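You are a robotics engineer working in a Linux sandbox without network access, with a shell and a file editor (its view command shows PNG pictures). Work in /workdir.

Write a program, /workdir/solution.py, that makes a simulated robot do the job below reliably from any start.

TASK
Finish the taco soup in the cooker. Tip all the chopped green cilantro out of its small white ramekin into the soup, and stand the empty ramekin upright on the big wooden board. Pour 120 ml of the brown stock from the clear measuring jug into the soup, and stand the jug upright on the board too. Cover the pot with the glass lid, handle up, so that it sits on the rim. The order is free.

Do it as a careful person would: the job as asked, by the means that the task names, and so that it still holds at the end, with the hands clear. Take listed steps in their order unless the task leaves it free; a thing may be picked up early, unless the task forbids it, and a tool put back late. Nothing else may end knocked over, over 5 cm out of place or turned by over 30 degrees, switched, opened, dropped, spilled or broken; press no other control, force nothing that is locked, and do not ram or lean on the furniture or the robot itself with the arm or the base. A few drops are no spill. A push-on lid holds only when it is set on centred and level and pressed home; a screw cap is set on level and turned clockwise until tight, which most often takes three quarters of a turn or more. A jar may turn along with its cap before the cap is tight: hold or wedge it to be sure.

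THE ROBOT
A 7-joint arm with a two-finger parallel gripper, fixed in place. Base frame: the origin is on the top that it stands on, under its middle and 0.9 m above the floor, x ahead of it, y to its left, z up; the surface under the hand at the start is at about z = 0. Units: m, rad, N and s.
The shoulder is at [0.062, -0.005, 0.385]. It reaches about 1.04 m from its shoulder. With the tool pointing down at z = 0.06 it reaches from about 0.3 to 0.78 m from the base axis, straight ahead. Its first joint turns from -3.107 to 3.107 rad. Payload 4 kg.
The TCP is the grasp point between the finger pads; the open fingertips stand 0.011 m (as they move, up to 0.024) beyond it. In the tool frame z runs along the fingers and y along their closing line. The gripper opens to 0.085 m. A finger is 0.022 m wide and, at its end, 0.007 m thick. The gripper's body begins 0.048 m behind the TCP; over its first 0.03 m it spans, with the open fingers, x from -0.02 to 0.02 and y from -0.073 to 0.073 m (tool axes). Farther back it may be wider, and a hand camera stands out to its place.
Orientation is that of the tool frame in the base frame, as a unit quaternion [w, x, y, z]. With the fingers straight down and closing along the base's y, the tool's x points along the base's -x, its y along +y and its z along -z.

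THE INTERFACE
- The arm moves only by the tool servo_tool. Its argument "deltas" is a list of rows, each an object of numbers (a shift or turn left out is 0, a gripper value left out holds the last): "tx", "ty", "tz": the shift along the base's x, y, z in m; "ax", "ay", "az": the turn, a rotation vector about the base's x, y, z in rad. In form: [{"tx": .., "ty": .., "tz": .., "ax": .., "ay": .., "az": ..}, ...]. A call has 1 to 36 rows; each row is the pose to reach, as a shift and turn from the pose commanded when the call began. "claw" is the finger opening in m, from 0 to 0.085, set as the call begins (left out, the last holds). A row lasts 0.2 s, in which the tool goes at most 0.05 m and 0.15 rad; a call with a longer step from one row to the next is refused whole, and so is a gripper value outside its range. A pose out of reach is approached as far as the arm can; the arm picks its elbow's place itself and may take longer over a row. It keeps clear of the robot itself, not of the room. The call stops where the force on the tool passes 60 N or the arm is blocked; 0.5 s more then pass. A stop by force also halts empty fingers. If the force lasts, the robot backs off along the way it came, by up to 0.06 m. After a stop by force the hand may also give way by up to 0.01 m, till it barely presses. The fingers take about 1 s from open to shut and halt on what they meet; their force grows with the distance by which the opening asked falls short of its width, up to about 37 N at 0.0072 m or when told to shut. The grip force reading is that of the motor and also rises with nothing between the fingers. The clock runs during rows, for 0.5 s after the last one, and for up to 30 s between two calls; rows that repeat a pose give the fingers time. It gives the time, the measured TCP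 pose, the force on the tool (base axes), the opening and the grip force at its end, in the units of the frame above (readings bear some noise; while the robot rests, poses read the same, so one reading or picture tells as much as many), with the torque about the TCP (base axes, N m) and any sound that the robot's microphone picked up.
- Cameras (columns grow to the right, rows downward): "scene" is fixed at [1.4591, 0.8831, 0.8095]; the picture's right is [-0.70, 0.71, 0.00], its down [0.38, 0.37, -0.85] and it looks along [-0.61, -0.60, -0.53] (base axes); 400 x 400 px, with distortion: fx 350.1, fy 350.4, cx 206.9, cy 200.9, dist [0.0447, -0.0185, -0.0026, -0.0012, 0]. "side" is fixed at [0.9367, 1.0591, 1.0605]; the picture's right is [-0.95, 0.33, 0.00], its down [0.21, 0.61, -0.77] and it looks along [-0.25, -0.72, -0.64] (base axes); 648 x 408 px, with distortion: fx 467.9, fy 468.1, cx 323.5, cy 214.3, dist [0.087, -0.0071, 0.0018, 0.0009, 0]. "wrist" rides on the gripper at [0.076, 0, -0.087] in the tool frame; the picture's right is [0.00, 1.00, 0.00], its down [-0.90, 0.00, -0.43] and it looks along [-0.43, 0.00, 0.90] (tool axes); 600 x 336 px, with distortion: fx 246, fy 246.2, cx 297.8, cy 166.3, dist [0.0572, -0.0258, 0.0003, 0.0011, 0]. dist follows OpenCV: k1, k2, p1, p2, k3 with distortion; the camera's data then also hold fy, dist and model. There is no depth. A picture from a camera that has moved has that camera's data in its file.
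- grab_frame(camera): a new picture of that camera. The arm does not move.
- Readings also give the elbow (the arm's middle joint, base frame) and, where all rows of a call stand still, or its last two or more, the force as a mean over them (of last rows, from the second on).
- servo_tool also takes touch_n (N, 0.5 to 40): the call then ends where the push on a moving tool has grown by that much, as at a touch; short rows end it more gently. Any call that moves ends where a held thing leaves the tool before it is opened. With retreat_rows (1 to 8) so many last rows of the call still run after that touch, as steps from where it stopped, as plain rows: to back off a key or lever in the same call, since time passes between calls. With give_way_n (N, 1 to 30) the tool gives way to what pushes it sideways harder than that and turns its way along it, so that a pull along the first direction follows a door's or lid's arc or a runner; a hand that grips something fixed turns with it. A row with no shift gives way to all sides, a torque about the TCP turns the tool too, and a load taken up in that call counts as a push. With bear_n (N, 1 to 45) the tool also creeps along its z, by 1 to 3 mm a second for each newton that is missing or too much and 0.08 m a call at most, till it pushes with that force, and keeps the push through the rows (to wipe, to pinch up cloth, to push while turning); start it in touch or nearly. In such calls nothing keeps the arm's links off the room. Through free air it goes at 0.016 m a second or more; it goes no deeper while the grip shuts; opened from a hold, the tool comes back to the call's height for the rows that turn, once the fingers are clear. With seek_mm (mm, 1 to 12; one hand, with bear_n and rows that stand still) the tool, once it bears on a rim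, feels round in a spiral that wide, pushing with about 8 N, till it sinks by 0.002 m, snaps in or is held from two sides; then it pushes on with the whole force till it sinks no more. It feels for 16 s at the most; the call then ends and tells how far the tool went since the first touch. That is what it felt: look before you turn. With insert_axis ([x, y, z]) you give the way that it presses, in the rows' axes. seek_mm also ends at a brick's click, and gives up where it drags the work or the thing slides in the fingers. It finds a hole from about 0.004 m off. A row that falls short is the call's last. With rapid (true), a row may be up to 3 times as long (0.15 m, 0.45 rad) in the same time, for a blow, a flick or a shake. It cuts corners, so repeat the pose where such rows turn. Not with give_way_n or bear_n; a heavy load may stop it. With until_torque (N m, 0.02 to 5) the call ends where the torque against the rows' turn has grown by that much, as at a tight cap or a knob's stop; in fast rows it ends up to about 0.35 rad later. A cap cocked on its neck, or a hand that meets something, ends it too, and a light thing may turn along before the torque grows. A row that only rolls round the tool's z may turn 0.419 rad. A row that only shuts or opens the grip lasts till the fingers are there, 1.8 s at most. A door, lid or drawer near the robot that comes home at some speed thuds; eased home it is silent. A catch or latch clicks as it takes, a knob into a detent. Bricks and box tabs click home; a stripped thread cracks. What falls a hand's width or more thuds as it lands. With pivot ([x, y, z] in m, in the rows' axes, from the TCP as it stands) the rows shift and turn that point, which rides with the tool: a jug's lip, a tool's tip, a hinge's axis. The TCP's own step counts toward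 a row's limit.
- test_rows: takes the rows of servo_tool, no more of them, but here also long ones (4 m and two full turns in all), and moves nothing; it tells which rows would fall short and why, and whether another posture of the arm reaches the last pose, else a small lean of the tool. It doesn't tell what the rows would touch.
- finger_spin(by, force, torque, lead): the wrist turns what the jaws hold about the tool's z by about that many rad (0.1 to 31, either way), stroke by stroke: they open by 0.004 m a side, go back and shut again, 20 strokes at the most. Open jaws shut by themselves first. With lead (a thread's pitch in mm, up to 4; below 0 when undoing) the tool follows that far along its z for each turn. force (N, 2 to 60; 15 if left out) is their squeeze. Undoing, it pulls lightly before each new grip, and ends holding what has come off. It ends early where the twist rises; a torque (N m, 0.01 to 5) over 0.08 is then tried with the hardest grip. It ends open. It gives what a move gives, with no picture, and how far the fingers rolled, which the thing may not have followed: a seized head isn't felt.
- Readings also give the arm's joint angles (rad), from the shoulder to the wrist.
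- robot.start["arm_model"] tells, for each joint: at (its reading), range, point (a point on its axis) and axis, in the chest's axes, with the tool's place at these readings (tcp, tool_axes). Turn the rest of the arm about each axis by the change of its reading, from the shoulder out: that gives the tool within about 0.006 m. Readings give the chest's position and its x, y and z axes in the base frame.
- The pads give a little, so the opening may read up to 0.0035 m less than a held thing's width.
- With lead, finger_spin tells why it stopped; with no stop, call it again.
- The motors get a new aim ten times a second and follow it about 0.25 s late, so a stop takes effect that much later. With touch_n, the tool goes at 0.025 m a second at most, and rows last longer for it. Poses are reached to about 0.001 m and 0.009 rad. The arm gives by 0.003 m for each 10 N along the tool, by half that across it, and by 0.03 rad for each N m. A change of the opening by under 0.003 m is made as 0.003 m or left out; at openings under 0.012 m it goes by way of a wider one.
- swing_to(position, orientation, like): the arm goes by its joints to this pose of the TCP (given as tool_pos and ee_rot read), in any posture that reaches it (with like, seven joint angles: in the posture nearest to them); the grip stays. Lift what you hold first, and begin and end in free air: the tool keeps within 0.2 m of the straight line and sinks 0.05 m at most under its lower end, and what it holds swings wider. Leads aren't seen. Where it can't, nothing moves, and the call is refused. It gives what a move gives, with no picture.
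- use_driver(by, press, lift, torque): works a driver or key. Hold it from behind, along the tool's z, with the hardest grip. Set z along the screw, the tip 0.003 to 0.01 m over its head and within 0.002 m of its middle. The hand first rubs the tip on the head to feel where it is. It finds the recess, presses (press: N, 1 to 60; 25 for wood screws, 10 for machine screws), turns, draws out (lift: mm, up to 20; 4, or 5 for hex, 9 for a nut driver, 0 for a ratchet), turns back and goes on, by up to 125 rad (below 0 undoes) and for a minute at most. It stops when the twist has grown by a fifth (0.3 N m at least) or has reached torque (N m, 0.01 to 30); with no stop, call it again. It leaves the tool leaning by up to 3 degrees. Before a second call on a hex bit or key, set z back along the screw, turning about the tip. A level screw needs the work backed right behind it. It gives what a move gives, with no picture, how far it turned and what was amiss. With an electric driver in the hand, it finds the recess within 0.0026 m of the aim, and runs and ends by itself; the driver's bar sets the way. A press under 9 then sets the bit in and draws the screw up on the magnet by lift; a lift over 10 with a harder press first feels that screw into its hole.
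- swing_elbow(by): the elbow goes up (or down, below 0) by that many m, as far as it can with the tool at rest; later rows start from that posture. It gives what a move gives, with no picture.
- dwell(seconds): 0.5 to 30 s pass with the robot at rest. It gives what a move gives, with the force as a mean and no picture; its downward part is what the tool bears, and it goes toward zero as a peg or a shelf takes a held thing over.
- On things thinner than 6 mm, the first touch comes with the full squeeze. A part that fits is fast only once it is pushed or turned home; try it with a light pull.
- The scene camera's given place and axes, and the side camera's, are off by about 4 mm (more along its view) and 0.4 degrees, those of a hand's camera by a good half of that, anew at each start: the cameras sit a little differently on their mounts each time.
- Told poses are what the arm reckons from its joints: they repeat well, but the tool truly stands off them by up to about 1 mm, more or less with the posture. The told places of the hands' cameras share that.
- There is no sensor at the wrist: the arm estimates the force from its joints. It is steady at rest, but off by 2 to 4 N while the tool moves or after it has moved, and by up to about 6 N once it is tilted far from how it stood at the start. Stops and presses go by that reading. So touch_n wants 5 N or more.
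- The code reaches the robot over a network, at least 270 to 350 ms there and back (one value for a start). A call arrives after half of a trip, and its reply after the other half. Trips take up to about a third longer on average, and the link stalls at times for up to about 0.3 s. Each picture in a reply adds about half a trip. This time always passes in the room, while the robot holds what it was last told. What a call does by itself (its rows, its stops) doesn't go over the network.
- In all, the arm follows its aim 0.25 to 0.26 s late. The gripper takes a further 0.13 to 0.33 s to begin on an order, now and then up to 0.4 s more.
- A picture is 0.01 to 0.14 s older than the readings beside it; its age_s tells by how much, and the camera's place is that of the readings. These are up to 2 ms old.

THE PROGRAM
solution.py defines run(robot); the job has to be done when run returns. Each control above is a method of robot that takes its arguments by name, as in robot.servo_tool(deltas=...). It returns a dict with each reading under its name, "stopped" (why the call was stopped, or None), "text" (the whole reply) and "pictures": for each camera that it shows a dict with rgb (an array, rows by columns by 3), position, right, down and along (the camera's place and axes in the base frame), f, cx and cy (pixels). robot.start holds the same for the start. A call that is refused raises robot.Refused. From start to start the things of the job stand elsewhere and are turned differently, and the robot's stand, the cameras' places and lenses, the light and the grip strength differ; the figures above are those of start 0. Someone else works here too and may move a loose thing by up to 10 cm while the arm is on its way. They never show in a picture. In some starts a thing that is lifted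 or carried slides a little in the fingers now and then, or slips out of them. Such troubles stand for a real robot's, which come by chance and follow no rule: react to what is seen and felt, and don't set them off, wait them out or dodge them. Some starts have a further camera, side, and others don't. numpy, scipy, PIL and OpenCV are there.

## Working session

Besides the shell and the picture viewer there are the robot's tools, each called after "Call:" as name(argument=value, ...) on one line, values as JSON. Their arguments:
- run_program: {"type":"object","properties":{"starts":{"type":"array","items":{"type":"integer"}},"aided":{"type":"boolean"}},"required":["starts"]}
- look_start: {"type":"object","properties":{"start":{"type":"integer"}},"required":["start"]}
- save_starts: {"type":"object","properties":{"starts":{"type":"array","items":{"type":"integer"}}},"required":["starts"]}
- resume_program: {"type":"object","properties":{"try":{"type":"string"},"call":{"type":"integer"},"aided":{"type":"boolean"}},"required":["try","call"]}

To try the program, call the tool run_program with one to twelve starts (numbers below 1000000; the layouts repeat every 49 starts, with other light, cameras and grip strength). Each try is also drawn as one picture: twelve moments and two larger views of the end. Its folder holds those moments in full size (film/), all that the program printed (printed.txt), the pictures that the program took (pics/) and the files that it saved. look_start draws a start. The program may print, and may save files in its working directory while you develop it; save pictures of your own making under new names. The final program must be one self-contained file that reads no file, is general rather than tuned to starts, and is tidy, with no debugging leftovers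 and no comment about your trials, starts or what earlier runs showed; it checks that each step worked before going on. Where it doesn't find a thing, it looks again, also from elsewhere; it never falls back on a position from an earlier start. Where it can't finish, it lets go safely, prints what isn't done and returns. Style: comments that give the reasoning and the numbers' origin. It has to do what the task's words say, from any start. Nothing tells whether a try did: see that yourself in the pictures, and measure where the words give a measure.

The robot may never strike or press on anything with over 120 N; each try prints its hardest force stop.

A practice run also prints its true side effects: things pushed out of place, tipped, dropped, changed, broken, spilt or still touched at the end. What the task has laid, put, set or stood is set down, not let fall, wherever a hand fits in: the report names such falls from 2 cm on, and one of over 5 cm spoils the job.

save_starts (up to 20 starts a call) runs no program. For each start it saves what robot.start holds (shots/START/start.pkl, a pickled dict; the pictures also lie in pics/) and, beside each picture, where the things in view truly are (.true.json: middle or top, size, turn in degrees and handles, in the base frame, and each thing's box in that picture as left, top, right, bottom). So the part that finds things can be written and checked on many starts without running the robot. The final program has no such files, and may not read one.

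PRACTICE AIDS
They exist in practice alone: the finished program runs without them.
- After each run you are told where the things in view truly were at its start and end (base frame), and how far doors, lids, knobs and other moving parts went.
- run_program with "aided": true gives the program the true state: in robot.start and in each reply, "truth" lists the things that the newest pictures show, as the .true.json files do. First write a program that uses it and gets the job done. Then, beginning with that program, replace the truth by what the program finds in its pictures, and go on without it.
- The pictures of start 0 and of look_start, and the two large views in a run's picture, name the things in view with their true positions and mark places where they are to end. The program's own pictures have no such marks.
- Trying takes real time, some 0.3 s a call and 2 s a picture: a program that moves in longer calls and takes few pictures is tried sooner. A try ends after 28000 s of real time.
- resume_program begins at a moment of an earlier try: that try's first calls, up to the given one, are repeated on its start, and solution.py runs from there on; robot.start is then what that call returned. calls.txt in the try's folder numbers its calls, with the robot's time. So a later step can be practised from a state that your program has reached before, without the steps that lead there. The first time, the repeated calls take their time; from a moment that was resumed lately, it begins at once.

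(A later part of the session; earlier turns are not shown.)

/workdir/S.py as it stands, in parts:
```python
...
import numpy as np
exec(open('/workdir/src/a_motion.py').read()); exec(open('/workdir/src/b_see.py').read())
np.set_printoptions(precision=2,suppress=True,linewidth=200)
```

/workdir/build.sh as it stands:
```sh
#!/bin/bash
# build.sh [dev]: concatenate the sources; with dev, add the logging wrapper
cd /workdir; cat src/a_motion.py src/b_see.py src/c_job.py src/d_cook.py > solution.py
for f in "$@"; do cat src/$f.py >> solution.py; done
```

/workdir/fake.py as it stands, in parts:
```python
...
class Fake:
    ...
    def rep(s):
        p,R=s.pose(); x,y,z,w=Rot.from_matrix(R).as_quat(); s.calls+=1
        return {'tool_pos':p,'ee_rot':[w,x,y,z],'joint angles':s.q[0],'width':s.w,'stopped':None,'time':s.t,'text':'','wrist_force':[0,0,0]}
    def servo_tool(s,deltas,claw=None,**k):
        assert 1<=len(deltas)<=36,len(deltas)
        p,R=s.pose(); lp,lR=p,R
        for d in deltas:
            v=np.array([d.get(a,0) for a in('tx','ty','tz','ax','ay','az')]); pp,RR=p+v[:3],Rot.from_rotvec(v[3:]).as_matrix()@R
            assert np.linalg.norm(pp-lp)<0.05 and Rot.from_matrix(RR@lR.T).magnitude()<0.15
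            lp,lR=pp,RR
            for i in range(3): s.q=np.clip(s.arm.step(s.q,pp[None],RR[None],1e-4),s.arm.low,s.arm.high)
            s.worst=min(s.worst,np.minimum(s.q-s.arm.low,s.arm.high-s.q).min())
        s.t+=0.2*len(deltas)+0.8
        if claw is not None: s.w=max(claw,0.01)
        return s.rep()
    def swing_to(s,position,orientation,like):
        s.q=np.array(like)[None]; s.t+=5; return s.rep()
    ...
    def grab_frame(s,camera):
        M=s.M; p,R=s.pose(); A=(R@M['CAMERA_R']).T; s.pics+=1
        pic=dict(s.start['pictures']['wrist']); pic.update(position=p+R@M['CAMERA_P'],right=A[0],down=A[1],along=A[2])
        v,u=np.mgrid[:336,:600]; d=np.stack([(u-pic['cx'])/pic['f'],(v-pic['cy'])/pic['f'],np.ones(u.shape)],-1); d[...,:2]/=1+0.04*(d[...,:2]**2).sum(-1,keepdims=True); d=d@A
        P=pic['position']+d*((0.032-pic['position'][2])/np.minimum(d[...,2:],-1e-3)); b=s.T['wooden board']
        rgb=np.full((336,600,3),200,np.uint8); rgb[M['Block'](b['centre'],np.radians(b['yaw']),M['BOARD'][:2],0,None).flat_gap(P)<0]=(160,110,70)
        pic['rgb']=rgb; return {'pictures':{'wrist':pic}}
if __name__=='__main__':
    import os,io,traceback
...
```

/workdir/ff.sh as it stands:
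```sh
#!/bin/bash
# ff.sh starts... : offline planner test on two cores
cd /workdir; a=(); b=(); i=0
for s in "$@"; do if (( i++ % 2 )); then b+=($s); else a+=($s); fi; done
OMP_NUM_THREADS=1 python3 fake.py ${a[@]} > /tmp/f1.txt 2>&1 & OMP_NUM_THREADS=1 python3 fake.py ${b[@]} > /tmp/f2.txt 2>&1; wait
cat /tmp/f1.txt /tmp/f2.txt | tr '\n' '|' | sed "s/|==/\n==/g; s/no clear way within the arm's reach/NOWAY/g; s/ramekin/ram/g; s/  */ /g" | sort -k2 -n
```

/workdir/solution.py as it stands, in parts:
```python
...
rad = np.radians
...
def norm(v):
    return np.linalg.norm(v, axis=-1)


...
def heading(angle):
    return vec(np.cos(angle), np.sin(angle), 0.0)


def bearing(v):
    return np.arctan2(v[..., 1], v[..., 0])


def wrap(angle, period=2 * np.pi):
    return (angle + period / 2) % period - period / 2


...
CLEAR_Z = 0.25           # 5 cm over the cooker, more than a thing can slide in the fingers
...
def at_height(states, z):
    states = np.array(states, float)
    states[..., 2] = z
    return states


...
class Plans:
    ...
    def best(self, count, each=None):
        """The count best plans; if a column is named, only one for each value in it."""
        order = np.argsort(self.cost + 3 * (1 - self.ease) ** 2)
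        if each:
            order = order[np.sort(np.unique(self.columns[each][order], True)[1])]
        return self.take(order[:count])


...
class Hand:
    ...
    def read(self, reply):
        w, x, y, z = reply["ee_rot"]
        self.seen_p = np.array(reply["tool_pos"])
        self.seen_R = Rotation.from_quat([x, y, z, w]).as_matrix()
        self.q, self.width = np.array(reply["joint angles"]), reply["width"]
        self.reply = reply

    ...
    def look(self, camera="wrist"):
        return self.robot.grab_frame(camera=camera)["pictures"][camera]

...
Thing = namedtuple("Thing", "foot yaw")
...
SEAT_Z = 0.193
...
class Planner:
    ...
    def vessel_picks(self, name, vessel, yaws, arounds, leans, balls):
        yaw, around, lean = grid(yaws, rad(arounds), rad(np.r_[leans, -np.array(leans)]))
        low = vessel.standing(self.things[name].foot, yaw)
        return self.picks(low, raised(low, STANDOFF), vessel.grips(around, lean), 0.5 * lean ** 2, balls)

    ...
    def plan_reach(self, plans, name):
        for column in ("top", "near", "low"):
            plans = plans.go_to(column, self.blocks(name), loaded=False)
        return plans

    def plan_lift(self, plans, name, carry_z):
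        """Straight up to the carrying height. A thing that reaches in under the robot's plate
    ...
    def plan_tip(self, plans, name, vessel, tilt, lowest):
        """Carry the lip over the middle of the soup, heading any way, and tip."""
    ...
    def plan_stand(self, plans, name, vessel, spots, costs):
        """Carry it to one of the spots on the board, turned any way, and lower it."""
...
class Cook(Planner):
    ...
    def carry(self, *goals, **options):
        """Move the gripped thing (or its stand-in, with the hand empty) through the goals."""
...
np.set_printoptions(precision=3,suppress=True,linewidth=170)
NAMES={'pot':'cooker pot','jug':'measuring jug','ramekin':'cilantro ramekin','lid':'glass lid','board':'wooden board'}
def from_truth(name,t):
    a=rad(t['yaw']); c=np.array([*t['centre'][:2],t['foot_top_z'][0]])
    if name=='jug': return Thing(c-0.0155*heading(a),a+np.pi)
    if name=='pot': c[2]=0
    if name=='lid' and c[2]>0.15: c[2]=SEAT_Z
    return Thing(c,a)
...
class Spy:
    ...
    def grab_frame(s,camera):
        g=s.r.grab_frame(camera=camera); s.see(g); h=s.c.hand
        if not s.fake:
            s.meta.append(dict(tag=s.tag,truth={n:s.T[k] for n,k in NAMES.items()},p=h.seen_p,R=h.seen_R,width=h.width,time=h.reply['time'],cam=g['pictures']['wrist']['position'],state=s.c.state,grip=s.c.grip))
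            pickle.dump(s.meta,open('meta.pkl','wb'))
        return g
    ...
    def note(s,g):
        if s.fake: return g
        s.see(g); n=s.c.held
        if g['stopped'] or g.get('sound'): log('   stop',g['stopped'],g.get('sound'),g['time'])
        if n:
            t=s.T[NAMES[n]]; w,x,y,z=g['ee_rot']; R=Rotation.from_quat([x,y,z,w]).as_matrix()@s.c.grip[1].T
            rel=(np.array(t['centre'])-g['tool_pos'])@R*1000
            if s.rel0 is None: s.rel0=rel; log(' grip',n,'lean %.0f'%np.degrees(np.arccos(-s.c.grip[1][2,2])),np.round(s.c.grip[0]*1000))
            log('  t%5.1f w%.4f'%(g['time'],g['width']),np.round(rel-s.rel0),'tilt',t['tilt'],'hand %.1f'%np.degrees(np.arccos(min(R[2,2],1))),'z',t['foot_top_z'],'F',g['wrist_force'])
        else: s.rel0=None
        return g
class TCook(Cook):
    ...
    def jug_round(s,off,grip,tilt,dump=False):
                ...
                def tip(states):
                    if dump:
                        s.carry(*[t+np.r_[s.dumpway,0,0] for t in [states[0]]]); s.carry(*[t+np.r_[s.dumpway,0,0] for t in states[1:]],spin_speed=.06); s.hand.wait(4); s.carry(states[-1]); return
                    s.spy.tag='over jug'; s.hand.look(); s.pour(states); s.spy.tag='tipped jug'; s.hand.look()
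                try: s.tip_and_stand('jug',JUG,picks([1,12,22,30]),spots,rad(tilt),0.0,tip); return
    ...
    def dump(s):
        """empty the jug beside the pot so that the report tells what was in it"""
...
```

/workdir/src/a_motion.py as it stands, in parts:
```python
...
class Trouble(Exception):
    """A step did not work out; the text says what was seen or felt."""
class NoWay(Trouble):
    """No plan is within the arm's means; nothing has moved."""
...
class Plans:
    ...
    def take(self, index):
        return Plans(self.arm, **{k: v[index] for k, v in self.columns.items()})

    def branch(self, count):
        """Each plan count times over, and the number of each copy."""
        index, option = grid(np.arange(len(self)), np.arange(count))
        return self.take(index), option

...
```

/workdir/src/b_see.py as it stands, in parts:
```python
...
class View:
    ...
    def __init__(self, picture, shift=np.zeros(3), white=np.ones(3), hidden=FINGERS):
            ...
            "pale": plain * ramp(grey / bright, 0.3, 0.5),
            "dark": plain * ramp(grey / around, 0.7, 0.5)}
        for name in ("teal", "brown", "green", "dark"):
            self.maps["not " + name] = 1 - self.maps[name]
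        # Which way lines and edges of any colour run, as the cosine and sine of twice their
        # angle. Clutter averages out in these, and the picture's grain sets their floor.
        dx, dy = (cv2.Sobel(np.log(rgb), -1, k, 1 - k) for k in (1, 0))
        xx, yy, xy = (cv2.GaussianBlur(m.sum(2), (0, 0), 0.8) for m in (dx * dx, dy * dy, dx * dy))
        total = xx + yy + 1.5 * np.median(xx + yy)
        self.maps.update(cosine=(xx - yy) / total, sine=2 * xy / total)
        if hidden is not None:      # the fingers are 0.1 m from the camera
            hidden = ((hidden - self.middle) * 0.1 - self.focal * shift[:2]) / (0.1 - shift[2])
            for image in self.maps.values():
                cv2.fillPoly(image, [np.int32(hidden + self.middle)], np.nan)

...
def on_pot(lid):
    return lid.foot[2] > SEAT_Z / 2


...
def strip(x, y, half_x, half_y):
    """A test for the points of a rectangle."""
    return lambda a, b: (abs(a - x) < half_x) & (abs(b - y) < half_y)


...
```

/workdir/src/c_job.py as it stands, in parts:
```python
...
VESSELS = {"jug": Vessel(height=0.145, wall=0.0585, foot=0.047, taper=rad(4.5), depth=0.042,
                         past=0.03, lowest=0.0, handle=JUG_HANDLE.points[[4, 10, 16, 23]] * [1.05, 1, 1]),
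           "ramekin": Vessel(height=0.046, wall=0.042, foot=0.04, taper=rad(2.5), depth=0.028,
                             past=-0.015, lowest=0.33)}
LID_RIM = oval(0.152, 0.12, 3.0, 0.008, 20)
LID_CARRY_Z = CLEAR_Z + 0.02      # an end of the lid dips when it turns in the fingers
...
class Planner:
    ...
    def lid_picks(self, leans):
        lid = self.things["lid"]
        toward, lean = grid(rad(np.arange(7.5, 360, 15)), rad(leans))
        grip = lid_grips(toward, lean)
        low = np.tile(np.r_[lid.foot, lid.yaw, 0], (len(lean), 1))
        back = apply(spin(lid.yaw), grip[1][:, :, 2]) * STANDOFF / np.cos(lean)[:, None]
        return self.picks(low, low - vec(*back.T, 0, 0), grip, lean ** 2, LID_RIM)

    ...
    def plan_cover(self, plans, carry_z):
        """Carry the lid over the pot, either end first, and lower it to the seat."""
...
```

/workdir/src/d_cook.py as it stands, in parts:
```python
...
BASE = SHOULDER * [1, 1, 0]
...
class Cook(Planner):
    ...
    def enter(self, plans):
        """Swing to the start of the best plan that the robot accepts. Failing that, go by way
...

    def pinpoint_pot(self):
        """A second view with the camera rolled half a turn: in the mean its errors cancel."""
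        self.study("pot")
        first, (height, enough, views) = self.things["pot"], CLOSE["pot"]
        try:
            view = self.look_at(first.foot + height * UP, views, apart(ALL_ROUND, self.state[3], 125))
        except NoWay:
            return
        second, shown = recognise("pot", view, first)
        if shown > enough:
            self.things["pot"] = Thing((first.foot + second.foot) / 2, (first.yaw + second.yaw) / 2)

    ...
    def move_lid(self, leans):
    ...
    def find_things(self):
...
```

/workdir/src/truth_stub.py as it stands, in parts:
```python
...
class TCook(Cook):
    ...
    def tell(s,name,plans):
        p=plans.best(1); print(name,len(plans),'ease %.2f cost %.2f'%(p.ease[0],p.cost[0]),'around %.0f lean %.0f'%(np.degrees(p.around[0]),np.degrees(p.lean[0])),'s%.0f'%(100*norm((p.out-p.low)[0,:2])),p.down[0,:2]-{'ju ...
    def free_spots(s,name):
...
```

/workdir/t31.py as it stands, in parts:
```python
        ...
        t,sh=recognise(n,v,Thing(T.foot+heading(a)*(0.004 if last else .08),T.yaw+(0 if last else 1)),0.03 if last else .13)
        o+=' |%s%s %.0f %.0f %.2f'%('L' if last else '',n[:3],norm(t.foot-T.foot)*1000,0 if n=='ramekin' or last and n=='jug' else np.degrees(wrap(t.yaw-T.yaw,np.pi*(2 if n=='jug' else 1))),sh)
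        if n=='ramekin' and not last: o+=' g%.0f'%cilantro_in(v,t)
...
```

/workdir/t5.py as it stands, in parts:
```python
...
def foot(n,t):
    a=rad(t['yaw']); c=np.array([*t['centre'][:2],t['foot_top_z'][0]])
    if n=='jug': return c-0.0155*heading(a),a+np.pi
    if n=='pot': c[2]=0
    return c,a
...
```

```bash
cd /workdir && cat > src/dev.py <<'E'

import pickle,time,json
np.set_printoptions(precision=3,suppress=True,linewidth=170)
NAMES={'pot':'cooker pot','jug':'measuring jug','ramekin':'cilantro ramekin','lid':'glass lid','board':'wooden board'}
def from_truth(name,t):
    a=rad(t['yaw']); c=np.array([*t['centre'][:2],t['foot_top_z'][0]])
    if name=='jug': return Thing(c-0.0155*heading(a),a+np.pi)
    if name in('pot','board'): c[2]=0
    if name=='lid' and c[2]>0.15: c[2]=SEAT_Z
    return Thing(c,a)
def log(*a):
    with open('log.txt','a') as f: print(*a,file=f)
class Spy:
    def __init__(s,robot,cook): s.r=robot; s.c=cook; s.start=robot.start; s.Refused=robot.Refused; s.T={t['name']:t for t in robot.start.get('truth',[])}; s.meta=[]; s.tag='survey'; s.rel0=None; s.fake=hasattr(type(robot),'fake')
    def see(s,g):
        for t in g.get('truth',[]) or []: s.T[t['name']]=t
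    def grab_frame(s,camera):
        g=s.r.grab_frame(camera=camera); s.see(g); h=s.c.hand
        if not s.fake:
            s.meta.append(dict(tag=s.tag,truth={n:s.T.get(k) for n,k in NAMES.items()},things={n:tuple(t) for n,t in s.c.things.items()},p=h.seen_p,R=h.seen_R,width=h.width,time=h.reply['time'],cam=g['pictures']['wrist']['position'],state=s.c.state,grip=s.c.grip))
            pickle.dump(s.meta,open('meta.pkl','wb'))
        return g
    def swing_to(s,**k):
        try: return s.r.swing_to(**k)
        except s.Refused as e: log('   refused',str(e)[:60],np.round(s.c.hand.q,2),np.round(k['like'],2)); raise
    def dwell(s,**k): return s.note(s.r.dwell(**k))
    def servo_tool(s,**k): return s.note(s.r.servo_tool(**k))
    def note(s,g):
        if s.fake: return g
        s.see(g); n=s.c.held
        if g['stopped'] or g.get('sound'): log('   stop',(g['stopped'] or '')[:70],g.get('sound'),g['time'],g['tool_pos'])
        if n and s.T:
            t=s.T[NAMES[n]]; w,x,y,z=g['ee_rot']; R=Rotation.from_quat([x,y,z,w]).as_matrix()@s.c.grip[1].T
            rel=(np.array(t['centre'])-g['tool_pos'])@R*1000
            if s.rel0 is None: s.rel0=rel
            log('   t%5.1f w%.4f'%(g['time'],g['width']),np.round(rel-s.rel0),'tilt',t['tilt'],'hand %.1f'%np.degrees(np.arccos(min(R[2,2],1))),'z',t['foot_top_z'],'F',g['wrist_force'])
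        elif n: log('   t%5.1f w%.4f'%(g['time'],g['width']),'p',g['tool_pos'],'F',g['wrist_force'])
        else: s.rel0=None
        return g
Plain=Cook
class Cook(Plain):
    def __init__(s,robot): s.spy=Spy(robot,s); super().__init__(s.spy)
    def err(s,n,t):
        if not s.spy.T or s.spy.fake: return ''
        T=from_truth(n,s.spy.T[NAMES[n]]); return 'err %s %.0f'%(np.round((t.foot-T.foot)*1000,1),np.degrees(wrap(t.yaw-T.yaw,np.pi*(2 if n=='jug' else 1))))
    def survey(s): s.spy.tag='survey'; super().survey(); log('survey',s.mount)
    def likely(s,n): r=super().likely(n); s.spy.fake or log('likely',n,[t.foot for t in r],s.err(n,r[0]) if r else ''); return r
    def study(s,n):
        s.spy.tag=n; v=super().study(n); s.spy.fake or log('study',n,s.things[n].foot,'%.0f'%np.degrees(s.things[n].yaw),s.err(n,s.things[n]),'t',s.hand.reply['time']); return v
    def pinpoint_pot(s): super().pinpoint_pot(); s.spy.fake or log('pinpoint',s.err('pot',s.things['pot']))
    def last_look(s,n):
        s.spy.tag='last '+n; d=super().last_look(n); log('grip',n,'lean %.0f'%np.degrees(np.arccos(-s.grip[1][2,2])),'around %.0f'%np.degrees(bearing(s.grip[0]+[VESSELS[n].wall if n!='lid' else 0,0,0])),'lip %.0f'%np.degrees(wrap(s.state[3]-s.things[n].yaw)),*([] if s.spy.fake else ['shift',d[:2]*1000,s.err(n,Thing(s.things[n].foot+d[:3],s.things[n].yaw))])); return d
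    def measure(s): s.spy.tag='level'; r=super().measure(); s.spy.fake or log('MEASURE %.0f'%r); return r
    def free_spots(s,n): s.spy.tag='board'; return super().free_spots(n)
    def draw_nearer(s,n,*a): s.spy.tag='way'; log('DRAW',n); return super().draw_nearer(n,*a)
    def pour(s,states):
        s.spy.tag='over jug'; s.hand.look(); log('POUR %.1f'%np.degrees(states[-1][4])); super().pour(states); s.spy.tag='tipped jug'; s.hand.look()
    def shake_out(s,states):
        s.spy.tag='over ramekin'; s.hand.look(); super().shake_out(states); s.spy.tag='tipped ramekin'; s.hand.look()
    def set_down(s,plan,*way):
        log('down',s.held,plan.down[0,:3],'r %.2f'%norm(plan.down[0,:2]),'ease %.2f'%plan.ease[0])
        if s.held=='lid':
            s.carry(*way); s.spy.tag='over lid'; s.hand.look(); way=way[-1:]
        super().set_down(plan,*way)
    def recover(s): log('TROUBLE',repr(__import__('sys').exc_info()[1]),s.hand.reply['time']); super().recover()
def spied(f,show):
    def g(*a): r=f(*a); log('  ',f.__name__,show(a,r)); return r
    return g
search=spied(search,lambda a,r:'%s %.2f moved %.0f'%(a[0],r[1],1000*norm(r[0].foot-a[2].foot))+' %s'%r[0].foot)
stock_in=spied(stock_in,lambda a,r:'%.0f %.2f'%r)
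cilantro_in=spied(cilantro_in,lambda a,r:'%.0f'%r)
E
python3 - <<'E'
s=open('/workdir/fake.py').read()
i=s.index("if __name__")
s=s[:i]+'''def patch(M,r):
    cook=[]; init=M['Cook'].__init__
    def spyinit(c,robot): init(c,robot); cook.append(c)
    M['Cook'].__init__=spyinit
    M['calibrate']=lambda p:()
    M['matches']=lambda n,*a:iter([M['from_truth'](n,r.T[M['NAMES'][n]])])
    M['search']=M['recognise']=lambda n,v,t:(t,0.9)
    M['cilantro_in']=lambda v,t:0 if cook[0].tips else 3700
    M['stock_in']=lambda v,t:(V0-120*bool(cook[0].pours),0.9)
V0=215
if __name__=='__main__':
    import os,io,traceback
    src=open('/workdir/solution.py').read(); os.makedirs(f'/tmp/fk{os.getpid()}',exist_ok=True); os.chdir(f'/tmp/fk{os.getpid()}')
    for n in map(int,sys.argv[1:]):
        M={}; exec(compile(src,'solution.py','exec'),M)
        r=Fake(n,M); patch(M,r); t0=time.time(); print('==',n); open('log.txt','w')
        try: M['run'](r)
        except Exception as e: print('FAIL',repr(e),[(x.name,x.lineno) for x in traceback.extract_tb(e.__traceback__)][1:])
        print(open('log.txt').read().strip().replace('survey ()',''))
        print('   cpu %.1f robot %.0f worst %.2f calls %d pics %d'%(time.time()-t0,r.t,r.worst,r.calls,r.pics))
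'''
s=s.replace("if claw is not None: s.w=max(claw,0.01)","if claw is not None: s.w=max(claw,0.01)\n        if k.get('touch_n')==8: return {**s.rep(),'stopped':'touch'}")
open('/workdir/fake.py','w').write(s)
E
./build.sh dev && time ./ff.sh 0 1 25 26
```

```text
== 0||grip ram lean 52 around 127 lip 120|down ram [0.831 0.047 0.078] r 0.83 ease 0.46|DRAW jug|grip jug lean 42 around -91 lip 0|grip jug lean 22 around -178 lip 50|POUR 79.0|down jug [ 0.893 -0.107 0.177] r 0.90 ease 0.98|grip lid lean 1 around -53 lip 0|down lid [ 0.55 -0.15 0.193] r 0.57 ease 0.92| cpu 10.8 robot 444 worst 0.15 calls 144 pics 41
solution.py:481: RuntimeWarning: invalid value encountered in divide| self.maps.update(cosine=(xx - yy) / total, sine=2 * xy / total)|solution.py:481: RuntimeWarning: invalid value encountered in divide| self.maps.update(cosine=(xx - yy) / total, sine=2 * xy / total)
== 1||grip ram lean 52 around -157 lip 120|down ram [0.211 0.54 0.078] r 0.58 ease 0.22|grip jug lean 22 around 178 lip 70|POUR 79.0|down jug [0.04 0.547 0.177] r 0.55 ease 0.95|DRAW lid|grip lid lean 32 around -22 lip 0|grip lid lean 20 around 22 lip 0|down lid [0.6 0.5 0.193] r 0.78 ease 1.00| cpu 9.6 robot 394 worst 0.23 calls 130 pics 36
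== 25||grip ram lean 52 around -127 lip -150|down ram [0.342 0.4 0.078] r 0.53 ease 0.46|grip jug lean 13 around 179 lip 50|POUR 79.0|down jug [0.226 0.56 0.177] r 0.60 ease 0.81|DRAW lid|grip lid lean 44 around 7 lip 0|grip lid lean 10 around -8 lip 0|down lid [0.707 0. 0.193] r 0.71 ease 0.96| cpu 9.9 robot 412 worst 0.25 calls 135 pics 38|solution.py:481: RuntimeWarning: invalid value encountered in divide| self.maps.update(cosine=(xx - yy) / total, sine=2 * xy / total)|solution.py:481: RuntimeWarning: invalid value encountered in divide| self.maps.update(cosine=(xx - yy) / total, sine=2 * xy / total)
== 26||grip ram lean 52 around -157 lip -60|down ram [ 0.571 -0.245 0.078] r 0.62 ease 0.22|grip jug lean 22 around 178 lip 110|POUR 79.0|down jug [ 0.552 -0.058 0.177] r 0.56 ease 0.99|DRAW lid|grip lid lean 32 around -83 lip 0|grip lid lean 20 around -128 lip 0|down lid [ 0.5 -0.6 0.193] r 0.78 ease 0.97| cpu 9.4 robot 393 worst 0.17 calls 129 pics 36|
real	0m21.107s
user	0m39.138s
sys	0m0.929s
```

```bash
cd /workdir && sed -i 's/total = xx + yy + 1.5 \* np.median(xx + yy)$/total = xx + yy + 1.5 * np.median(xx + yy) + 1e-9/' src/b_see.py && ./build.sh dev && time ./ff.sh $(seq 0 48) > /tmp/all.txt; sed -E 's/grip (ram|jug|lid) lean ([0-9]+) around (-?[0-9]+) lip (-?[0-9]+)/\1 \2\/\3/g; s/down [a-z]+ \[[^]]*\] r ([0-9.]+) ease/r\1 e/g; s/POUR 79.0\|//; s/ calls.*//; s/ robot [0-9]+//' /tmp/all.txt
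```

```text
== 0||ram 52/127|r0.83 e 0.46|DRAW jug|jug 42/-91|jug 22/-178|r0.90 e 0.98|lid 1/-53|r0.57 e 0.92| cpu 11.3 worst 0.15
== 1||ram 52/-157|r0.58 e 0.22|jug 22/178|r0.55 e 0.95|DRAW lid|lid 32/-22|lid 20/22|r0.78 e 1.00| cpu 10.0 worst 0.23
== 2||ram 52/127|r0.82 e 0.46|DRAW jug|jug 30/133|jug 30/-178|r0.90 e 0.94|lid 10/98|r0.57 e 0.90| cpu 10.7 worst 0.32
== 3||ram 52/-157|r0.59 e 0.22|jug 22/178|r0.55 e 0.94|DRAW lid|lid 44/-8|lid 20/22|r0.78 e 1.00| cpu 9.9 worst 0.17
== 4||ram 52/127|r0.83 e 0.46|jug 30/-178|r0.89 e 0.92|lid 1/98|r0.57 e 0.91| cpu 8.6 worst 0.15
== 5|add_cilantro: NOWAY|add_cilantro: NOWAY|add_cilantro: NOWAY|add_cilantro: NOWAY|add_cilantro: NOWAY|add_cilantro: NOWAY|add_cilantro: NOWAY|add_cilantro: NOWAY|Not done: the cilantro tipped in and its ram stood on the board||TROUBLE NoWay("NOWAY") 69.0|TROUBLE NoWay("NOWAY") 87.6|TROUBLE NoWay("NOWAY") 106.19999999999999|TROUBLE NoWay("NOWAY") 124.79999999999998|TROUBLE NoWay("NOWAY") 143.4|TROUBLE NoWay("NOWAY") 162.00000000000003|TROUBLE NoWay("NOWAY") 180.60000000000005|TROUBLE NoWay("NOWAY") 199.20000000000007|jug 13/-179|r0.55 e 0.97|DRAW lid|lid 32/-22|lid 10/-8|r0.74 e 0.96| cpu 33.9 worst 0.18
== 6||ram 52/127|r0.82 e 0.46|jug 30/178|r0.91 e 0.07|lid 1/128|r0.57 e 0.92| cpu 7.2 worst 0.34
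== 7||ram 52/-127|r0.56 e 0.46|jug 13/179|r0.56 e 0.85|DRAW lid|lid 44/-22|lid 10/-8|r0.71 e 0.96| cpu 11.1 worst 0.20
== 8||ram 52/-157|r0.59 e 0.22|jug 22/178|r0.55 e 1.00|DRAW lid|lid 44/-98|lid 20/-128|r0.78 e 0.97| cpu 8.8 worst 0.18
== 9||ram 52/157|r0.56 e 0.22|jug 22/178|r0.57 e 1.00|DRAW lid|lid 32/-22|lid 20/22|r0.78 e 1.00| cpu 10.7 worst 0.14
== 10||ram 52/-157|r0.60 e 0.22|jug 22/178|r0.57 e 0.97|DRAW lid|lid 32/8|lid 20/22|r0.78 e 1.00| cpu 9.8 worst 0.18
== 11||ram 52/-157|r0.59 e 0.22|jug 22/178|r0.56 e 1.00|DRAW lid|lid 32/-22|lid 20/7|r0.78 e 0.97| cpu 10.7 worst 0.15
== 12||ram 52/127|r0.82 e 0.46|jug 30/-178|r0.91 e 1.00|lid 10/112|r0.57 e 0.94| cpu 9.5 worst 0.35
== 13||ram 52/127|r0.83 e 0.46|DRAW jug|jug 42/131|jug 22/-178|r0.88 e 0.93|lid 1/128|r0.57 e 0.92| cpu 11.9 worst 0.15
== 14||ram 52/-127|r0.58 e 0.46|jug 22/178|r0.53 e 1.00|DRAW lid|lid 32/-112|lid 10/-128|r0.74 e 0.95| cpu 11.2 worst 0.18
== 15||ram 52/-157|r0.59 e 0.22|jug 30/178|r0.59 e 0.99|DRAW lid|lid 44/-8|lid 20/37|r0.82 e 0.17| cpu 11.0 worst 0.21
== 16||ram 52/127|r0.83 e 0.46|DRAW jug|jug 42/59|jug 22/-178|r0.91 e 0.84|lid 10/98|r0.57 e 0.93| cpu 11.3 worst 0.15
== 17||ram 52/-157|r0.59 e 0.22|jug 22/178|r0.53 e 1.00|DRAW lid|lid 54/-158|lid 20/-158|r0.78 e 1.00| cpu 11.2 worst 0.19
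== 18||ram 52/-127|r0.56 e 0.46|jug 13/179|r0.56 e 1.00|DRAW lid|lid 32/23|lid 10/22|r0.71 e 0.96| cpu 11.8 worst 0.20
== 19||ram 52/127|r0.88 e 0.46|jug 13/179|r0.84 e 1.00|lid 1/-98|r0.57 e 0.76| cpu 10.5 worst 0.21
== 20|add_stock: the stock's level does not show|add_stock: the stock's level does not show|add_stock: the stock's level does not show|add_stock: the stock's level does not show|add_stock: the stock's level does not show|add_stock: the stock's level does not show|add_stock: the stock's level does not show|Not done: 120 ml of stock poured in and the jug stood on the board||ram 52/127|r0.83 e 0.46|jug 30/-178|r0.89 e 1.00|TROUBLE Trouble("the stock's level does not show") 242.60000000000005|TROUBLE Trouble("the stock's level does not show") 254.00000000000006|TROUBLE Trouble("the stock's level does not show") 265.40000000000003|TROUBLE Trouble("the stock's level does not show") 276.8|TROUBLE Trouble("the stock's level does not show") 288.2|TROUBLE Trouble("the stock's level does not show") 299.59999999999997|TROUBLE Trouble("the stock's level does not show") 310.99999999999994|lid 1/-98|r0.57 e 0.92| cpu 10.4 worst 0.38
== 21|cover_pot: the arm fell short (out of reach)||ram 52/-157|r0.59 e 0.22|jug 22/178|r0.56 e 1.00|TROUBLE Trouble('the arm fell short (out of reach)') 286.8000000000001|lid 20/-143|r0.78 e 0.99| cpu 9.3 worst 0.00
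== 22||ram 52/-157|r0.58 e 0.22|jug 22/-178|r0.50 e 1.00|DRAW lid|lid 44/-8|lid 20/7|r0.78 e 0.97| cpu 10.8 worst 0.25
== 23||ram 52/-127|r0.56 e 0.46|jug 13/179|r0.54 e 1.00|DRAW lid|lid 44/-83|lid 10/-128|r0.71 e 0.95| cpu 10.3 worst 0.20
== 24||ram 52/127|r0.84 e 0.38|DRAW jug|jug 42/79|jug 30/-178|r0.91 e 1.00|lid 1/-53|r0.57 e 0.92| cpu 10.6 worst 0.20
== 25||ram 52/-127|r0.53 e 0.46|jug 13/179|r0.60 e 0.81|DRAW lid|lid 44/7|lid 10/-8|r0.71 e 0.96| cpu 9.8 worst 0.25
== 26||ram 52/-157|r0.62 e 0.22|jug 22/178|r0.56 e 0.99|DRAW lid|lid 32/-83|lid 20/-128|r0.78 e 0.97| cpu 10.0 worst 0.17
== 27||ram 52/-157|r0.60 e 0.22|jug 30/178|r0.57 e 1.00|DRAW lid|lid 32/-8|lid 20/37|r0.82 e 0.18| cpu 8.6 worst 0.18
== 28||ram 52/-127|r0.58 e 0.46|jug 22/178|r0.55 e 0.99|DRAW lid|lid 32/-112|lid 10/-112|r0.74 e 0.94| cpu 9.7 worst 0.18
== 29||ram 52/-127|r0.56 e 0.46|jug 5/180|r0.61 e 1.00|DRAW lid|lid 32/-173|lid 10/172|r0.64 e 0.96| cpu 9.7 worst 0.28
== 30||ram 52/127|r0.84 e 0.46|jug 30/-178|r0.92 e 1.00|lid 1/128|r0.57 e 0.92| cpu 7.7 worst 0.27
== 31||ram 52/-157|r0.61 e 0.22|jug 22/178|r0.58 e 1.00|DRAW lid|lid 32/-22|lid 20/-8|r0.78 e 1.00| cpu 9.0 worst 0.26
== 32|Not done: the lid seated on the pot||ram 52/-157|r0.58 e 0.22|jug 30/178|r0.55 e 0.65|DRAW lid|lid 32/82|DRAW lid|lid 20/82|DRAW lid|lid 20/82|DRAW lid|lid 20/82|DRAW lid|lid 20/82|DRAW lid|lid 20/82|DRAW lid|lid 20/82|DRAW lid|lid 20/82| cpu 13.3 worst 0.16
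== 33||ram 52/127|r0.84 e 0.33|DRAW jug|jug 42/99|jug 22/-178|r0.91 e 0.88|lid 10/112|r0.57 e 0.94| cpu 9.2 worst 0.19
== 34||ram 52/-127|r0.57 e 0.46|jug 5/180|r0.60 e 0.98|DRAW lid|lid 20/-8|lid 10/-38|r0.64 e 0.96| cpu 10.8 worst 0.22
== 35||ram 52/127|r0.82 e 0.33|jug 30/-178|r0.91 e 0.71|lid 10/112|r0.57 e 0.94| cpu 7.8 worst 0.19
== 36||ram 52/-157|r0.59 e 0.22|jug 22/178|r0.55 e 1.00|DRAW lid|lid 20/158|lid 10/-173|r0.74 e 0.96| cpu 9.8 worst 0.18
== 37||ram 52/127|r0.84 e 0.46|jug 22/-178|r0.91 e 0.88|lid 10/98|r0.57 e 0.92| cpu 8.5 worst 0.26
== 38||ram 52/-157|r0.59 e 0.22|jug 22/178|r0.56 e 1.00|DRAW lid|lid 32/8|lid 10/22|r0.74 e 0.96| cpu 9.4 worst 0.17
== 39||ram 52/-157|r0.59 e 0.22|jug 22/178|r0.56 e 1.00|DRAW lid|lid 32/-22|lid 10/8|r0.74 e 0.96| cpu 9.2 worst 0.17
== 40||ram 52/127|r0.84 e 0.31|DRAW jug|jug 42/131|jug 22/-178|r0.90 e 0.90|lid 10/112|r0.57 e 0.94| cpu 9.9 worst 0.15
== 41||ram 52/127|r0.82 e 0.37|DRAW jug|jug 42/-111|jug 30/-178|r0.90 e 0.98|lid 1/128|r0.57 e 0.92| cpu 9.1 worst 0.20
== 42||ram 52/-127|r0.56 e 0.46|jug 13/179|r0.56 e 0.90|DRAW lid|lid 20/-53|lid 10/-98|r0.71 e 0.93| cpu 10.1 worst 0.15
== 43||ram 52/127|r0.83 e 0.46|DRAW jug|jug 42/119|jug 22/-178|r0.89 e 0.91|lid 20/98|r0.57 e 0.93| cpu 9.6 worst 0.12
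== 44||ram 52/-127|r0.58 e 0.46|jug 13/-179|r0.44 e 0.94|DRAW lid|lid 20/-38|lid 10/8|r0.74 e 0.96| cpu 9.2 worst 0.18
== 45||ram 52/127|r0.82 e 0.46|jug 30/178|r0.96 e 0.76|lid 10/112|r0.57 e 0.94| cpu 7.9 worst 0.29
== 46||ram 52/127|r0.83 e 0.46|DRAW jug|jug 42/131|jug 22/-178|r0.88 e 0.93|lid 1/-53|r0.57 e 0.92| cpu 10.2 worst 0.15
== 47||ram 52/-127|r0.60 e 0.46|jug 22/178|r0.58 e 0.77|DRAW lid|lid 20/172|lid 20/172|r0.78 e 1.00| cpu 8.5 worst 0.26
== 48||ram 52/-157|r0.60 e 0.22|jug 30/178|r0.55 e 0.98|lid 20/-143|r0.82 e 0.18| cpu 8.2 worst 0.18
real	4m18.057s
user	8m19.997s
sys	0m4.003s
```

```bash
cd /workdir && cat > ed.py <<'E'
def sub(f,a,b):
    f='/workdir/src/'+f+'.py'; s=open(f).read(); assert s.count(a)==1,(f,a,s.count(a)); open(f,'w').write(s.replace(a,b))
E
python3 - <<'E'
from ed import sub
sub('c_job','''        """The states on the way to a tilt. The lip comes down as the foot comes up, to keep
        the fall short, but no farther than a lowest height."""''','''        """The states on the way to a tilt. The lip comes down as the foot comes up, to keep
        the fall short; once upturned it rises again, as the hand then hangs under it."""''')
sub('c_job','''            states.append(at_height(over, max(CLEAR_Z + drop, self.lowest)) + [0, 0, 0, 0, t])''','''            z = CLEAR_Z + max(drop, 0, 0.11 * (t - rad(100)))
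            states.append(at_height(over, z) + [0, 0, 0, 0, t])''')
sub('c_job',"past, lowest, handle","past, handle")
sub('c_job',"self.past, self.lowest = taper, depth, past, lowest","self.past = taper, depth, past")
sub('c_job',"past=0.03, lowest=0.0, ","past=0.03, ")
sub('c_job',"past=-0.015, lowest=0.33)","past=-0.015)")
sub('c_job',"pot too. The upturned ramekin stays high, as the hand then hangs beside and under it.","pot too. The upturned ramekin's mouth is ahead of its lip.")
E
./build.sh dev; cat > t33.py <<'E'
import sys,os,numpy as np,fake
src=open('solution.py').read(); os.chdir('/tmp')
for n in map(int,sys.argv[1:]):
    M={}; exec(compile(src,'solution.py','exec'),M); r=fake.Fake(n,M); fake.patch(M,r); c=M['Cook'](r); c.find_things(); rad=np.radians
    print(n,{k:(t.foot[:2],round(np.degrees(t.yaw))) for k,t in c.things.items()})
    spots=c.free_spots('ramekin')
    def show(tag,p):
        lean=np.round(np.degrees(np.arccos(-p.grip_R[:,2,2]))); print('  ',tag,{int(l):(int((lean==l).sum()),round(p.ease[lean==l].max(),2)) for l in np.unique(lean)}); return p
    try:
        p=show('picks',c.vessel_picks('ramekin',np.arange(0,360,30),[-150,-120,-90,90,120,150,180],[25,40,52,60]))
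        p=show('reach',c.plan_reach(p,'ramekin')); p=show('lift',c.plan_lift(p,'ramekin',0.296)); show('best',p.best(400)); p=show('tip',c.plan_tip(p,'ramekin',rad(160))); show('stand',c.plan_stand(p,'ramekin',*spots))
    except M['NoWay'] as e: print(e)
E
python3 t33.py 5 1 0
```

```text
5 {'pot': (array([0.55, 0.5 ]), 0), 'board': (array([0.073, 0.393]), 3), 'ramekin': (array([0.582, 0.189]), 80), 'jug': (array([ 0.526, -0.051]), 168), 'lid': (array([0.943, 0.002]), 24)}
   picks {25: (546, np.float64(1.0)), 40: (504, np.float64(1.0)), 52: (497, np.float64(1.0)), 60: (490, np.float64(1.0))}
   reach {25: (469, np.float64(1.0)), 40: (336, np.float64(1.0)), 52: (161, np.float64(0.59)), 60: (161, np.float64(0.64))}
   lift {25: (469, np.float64(1.0)), 40: (336, np.float64(1.0)), 52: (161, np.float64(0.59)), 60: (161, np.float64(0.64))}
   best {25: (252, np.float64(1.0)), 40: (148, np.float64(1.0))}
   tip {40: (22, np.float64(0.57))}
   stand {40: (473, np.float64(0.57))}
1 {'pot': (array([0.6, 0.5]), 0), 'board': (array([0.123, 0.393]), 3), 'ramekin': (array([0.769, 0.263]), 20), 'jug': (array([ 0.542, -0.025]), 56), 'lid': (array([0.9 , 0.02]), 0)}
   picks {25: (518, np.float64(1.0)), 40: (546, np.float64(1.0)), 52: (518, np.float64(1.0)), 60: (490, np.float64(1.0))}
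   reach {25: (168, np.float64(1.0)), 40: (189, np.float64(1.0)), 52: (203, np.float64(1.0)), 60: (154, np.float64(1.0))}
   lift {25: (168, np.float64(1.0)), 40: (189, np.float64(1.0)), 52: (189, np.float64(1.0)), 60: (154, np.float64(1.0))}
   best {25: (141, np.float64(1.0)), 40: (105, np.float64(1.0)), 52: (105, np.float64(1.0)), 60: (49, np.float64(1.0))}
   tip {40: (5, np.float64(0.1)), 52: (21, np.float64(0.93)), 60: (21, np.float64(1.0))}
   stand {52: (241, np.float64(0.93)), 60: (369, np.float64(1.0))}
0 {'pot': (array([ 0.55, -0.15]), 180), 'board': (array([ 1.027, -0.044]), -177), 'ramekin': (array([0.588, 0.103]), 140), 'jug': (array([0.896, 0.344]), 246), 'lid': (array([0.051, 0.385]), 1)}
   picks {25: (553, np.float64(1.0)), 40: (539, np.float64(1.0)), 52: (532, np.float64(1.0)), 60: (504, np.float64(1.0))}
   reach {25: (224, np.float64(1.0)), 40: (203, np.float64(1.0)), 52: (161, np.float64(1.0)), 60: (133, np.float64(1.0))}
   lift {25: (224, np.float64(1.0)), 40: (203, np.float64(1.0)), 52: (161, np.float64(1.0)), 60: (133, np.float64(1.0))}
   best {25: (126, np.float64(1.0)), 40: (126, np.float64(1.0)), 52: (85, np.float64(1.0)), 60: (63, np.float64(1.0))}
   tip {40: (31, np.float64(0.66)), 52: (24, np.float64(0.98)), 60: (15, np.float64(0.97))}
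   stand {40: (628, np.float64(0.66)), 52: (362, np.float64(0.98)), 60: (197, np.float64(0.97))}
```

```bash
cd /workdir && python3 - <<'E'
from ed import sub
sub('c_job',"plans.best(400).branch(15)","plans.best(900).branch(15)")
sub('d_cook',"[25, 40, 52])","[40, 52, 60])")
sub('d_cook','''    def take(self, name, picks, errand):
        """Go for the best of the picks that the errand (a function that takes plans further)
        can be run with, look once more from the standoff, and grip."""
        plan = self.enter(errand(self.plan_reach(picks, name)))
''','''    def take(self, name, picks, errand, least_ease=0.0):
        """Go for the best of the picks that the errand (a function that takes plans further)
        can be run with, look once more from the standoff, and grip."""
        plans = errand(self.plan_reach(picks, name))
        if plans.ease.max() < least_ease:
            raise NoWay(f"only a cramped way with the {name}")
        plan = self.enter(plans)
''')
sub('d_cook','''    def draw_nearer(self, name, picks, footprint):''','''    def far_out(self, name):
        """Whether a thing could be drawn nearer, which is better than a cramped plan."""
        foot = self.things[name].foot
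        return name != "ramekin" and foot[2] == 0 and norm(foot - BASE) > 0.7

    def draw_nearer(self, name, picks, footprint):''')
sub('d_cook',"plan = self.take(name, picks, errand)\n","plan = self.take(name, picks, errand, 0.3 * self.far_out(name))\n")
sub('d_cook','''    def move_lid(self, leans):
        again = on_pot(self.things["lid"])
        carry_z = SEAT_Z + 0.025 if again else LID_CARRY_Z
        plan = self.take("lid", self.lid_picks(leans),
                         lambda plans: self.plan_cover(self.plan_lift(plans, "lid", carry_z), carry_z))
''','''    def move_lid(self):
        carry_z = SEAT_Z + 0.025 if on_pot(self.things["lid"]) else LID_CARRY_Z

        def errand(plans):
            return self.plan_cover(self.plan_lift(plans, "lid", carry_z), carry_z)

        far = self.far_out("lid")
        plan = self.take("lid", self.lid_picks([1, 10, 20] + [28, 36] * (not far)), errand, 0.3 * far)
''')
sub('d_cook','''            self.move_lid([1, 10, 20])
        except NoWay:
            if on_pot(lid):
                self.move_lid([30, 40])
            else:
                self.draw_nearer("lid", lambda: self.lid_picks([20, 32, 44, 54]), LID_RIM * 1.15)
''','''            self.move_lid()
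        except NoWay:
            self.draw_nearer("lid", lambda: self.lid_picks([20, 32, 44, 54]), LID_RIM * 1.15)
''')
sub('d_cook','''        foot, yaw = self.things[name]
        reach, swerve''','''        if not self.far_out(name):
            raise Trouble(f"the arm finds no way to carry the {name}")
        foot, yaw = self.things[name]
        reach, swerve''')
sub('d_cook',"LOW = [(152, 0.25), (152, 0.3), (145, 0.27)]","LOW = [(152, 0.25), (152, 0.3), (145, 0.27), (145, 0.22), (145, 0.34)]")
sub('dev',"repr(__import__('sys').exc_info()[1]),","repr(__import__('sys').exc_info()[1]),[x.name for x in __import__('traceback').extract_tb(__import__('sys').exc_info()[2])],")
E
./build.sh dev; cat > fs.sh <<'E'
#!/bin/bash
./ff.sh "$@" | sed -E 's/grip (ram|jug|lid) lean ([0-9]+) around (-?[0-9]+) lip (-?[0-9]+)/\1 \2\/\3/g; s/down [a-z]+ \[[^]]*\] r ([0-9.]+) ease/r\1 e/g; s/POUR [0-9.]+\|//; s/ calls.*//; s/ robot [0-9]+//' | cut -c1-420
E
chmod +x fs.sh; ./fs.sh 5 20 21 32 6 15 27 48
```

```text
== 5||ram 40/-125|r0.55 e 0.57|jug 13/179|r0.55 e 1.00|DRAW lid|lid 32/-22|lid 10/-8|r0.74 e 0.96| cpu 11.5 worst 0.15
== 6||ram 60/129|r0.84 e 1.00|DRAW jug|jug 30/113|jug 22/-178|r0.89 e 1.00|lid 1/128|r0.57 e 0.92| cpu 11.1 worst 0.41
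== 15||ram 52/-157|r0.57 e 1.00|jug 30/178|r0.57 e 0.88|DRAW lid|lid 44/-8|lid 28/38|r0.82 e 0.97| cpu 13.1 worst 0.22
== 20||ram 52/127|r0.83 e 1.00|jug 30/-178|r0.89 e 1.00|lid 1/-112|r0.57 e 0.92| cpu 10.6 worst 0.40
== 21|cover_pot: the arm fell short (out of reach)||ram 52/-157|r0.60 e 0.98|jug 22/178|r0.56 e 1.00|TROUBLE Trouble('the arm fell short (out of reach)') ['achieve', 'cover_pot', 'pinpoint_pot', 'pinpoint_pot', 'study', 'study', 'look_at', 'aim', 'enter', 'rise', 'move', 'follow'] 287.0000000000001|lid 20/-143|r0.78 e 0.99| cpu 8.9 worst 0.00
== 27||ram 52/-157|r0.60 e 0.94|jug 30/178|r0.58 e 0.97|DRAW lid|lid 32/-8|lid 28/38|r0.82 e 0.97| cpu 10.0 worst 0.11
== 32||ram 60/-159|r0.58 e 0.84|jug 30/178|r0.55 e 0.65|DRAW lid|lid 32/82|lid 36/22|r0.86 e 0.72| cpu 9.3 worst 0.27
== 48||ram 52/-157|r0.60 e 1.00|jug 30/178|r0.53 e 0.98|DRAW lid|lid 20/128|lid 28/-142|r0.82 e 0.97| cpu 12.6 worst 0.11
```

```bash
cd /workdir && cat > t34.py <<'E'
import sys,os,numpy as np,fake
src=open('solution.py').read(); os.chdir('/tmp')
M={}; exec(compile(src,'solution.py','exec'),M); r=fake.Fake(21,M); fake.patch(M,r)
H=[]; st=r.servo_tool; sw=r.swing_to
def a(**k): g=st(**k); H.append(('servo',g['tool_pos'],g['joint angles'])); return g
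def b(**k): g=sw(**k); H.append(('swing',g['tool_pos'],g['joint angles'])); return g
r.servo_tool=a; r.swing_to=b
def rec(s):
    for h in H[-5:]: print(*h)
    print(r.arm.low,r.arm.high); sys.exit()
M['Cook'].recover=rec
M['run'](r)
E
python3 t34.py
```

```text
cover_pot: the arm fell short (out of reach)
servo [0.079 0.426 0.199] [ 0.759  0.582 -0.667  2.27  -0.684  0.034 -1.643]
servo [0.079 0.426 0.45 ] [ 0.908  0.027 -0.353  1.824 -0.446  0.978 -2.113]
swing [0.023 0.411 0.45 ] [ 0.115  0.33  -1.928  1.917  0.649  0.934  2.44 ]
servo [0.023 0.411 0.199] [ 1.219  0.515 -0.646  2.416  2.119  0.442  0.931]
servo [0.023 0.411 0.45 ] [ 0.797 -0.123 -0.79   1.922 -0.098  0.791  3.054]
[-3.054 -2.199 -3.054  0.035 -3.054 -2.042 -3.054] [3.054 2.199 3.054 2.531 3.054 2.042 3.054]
```

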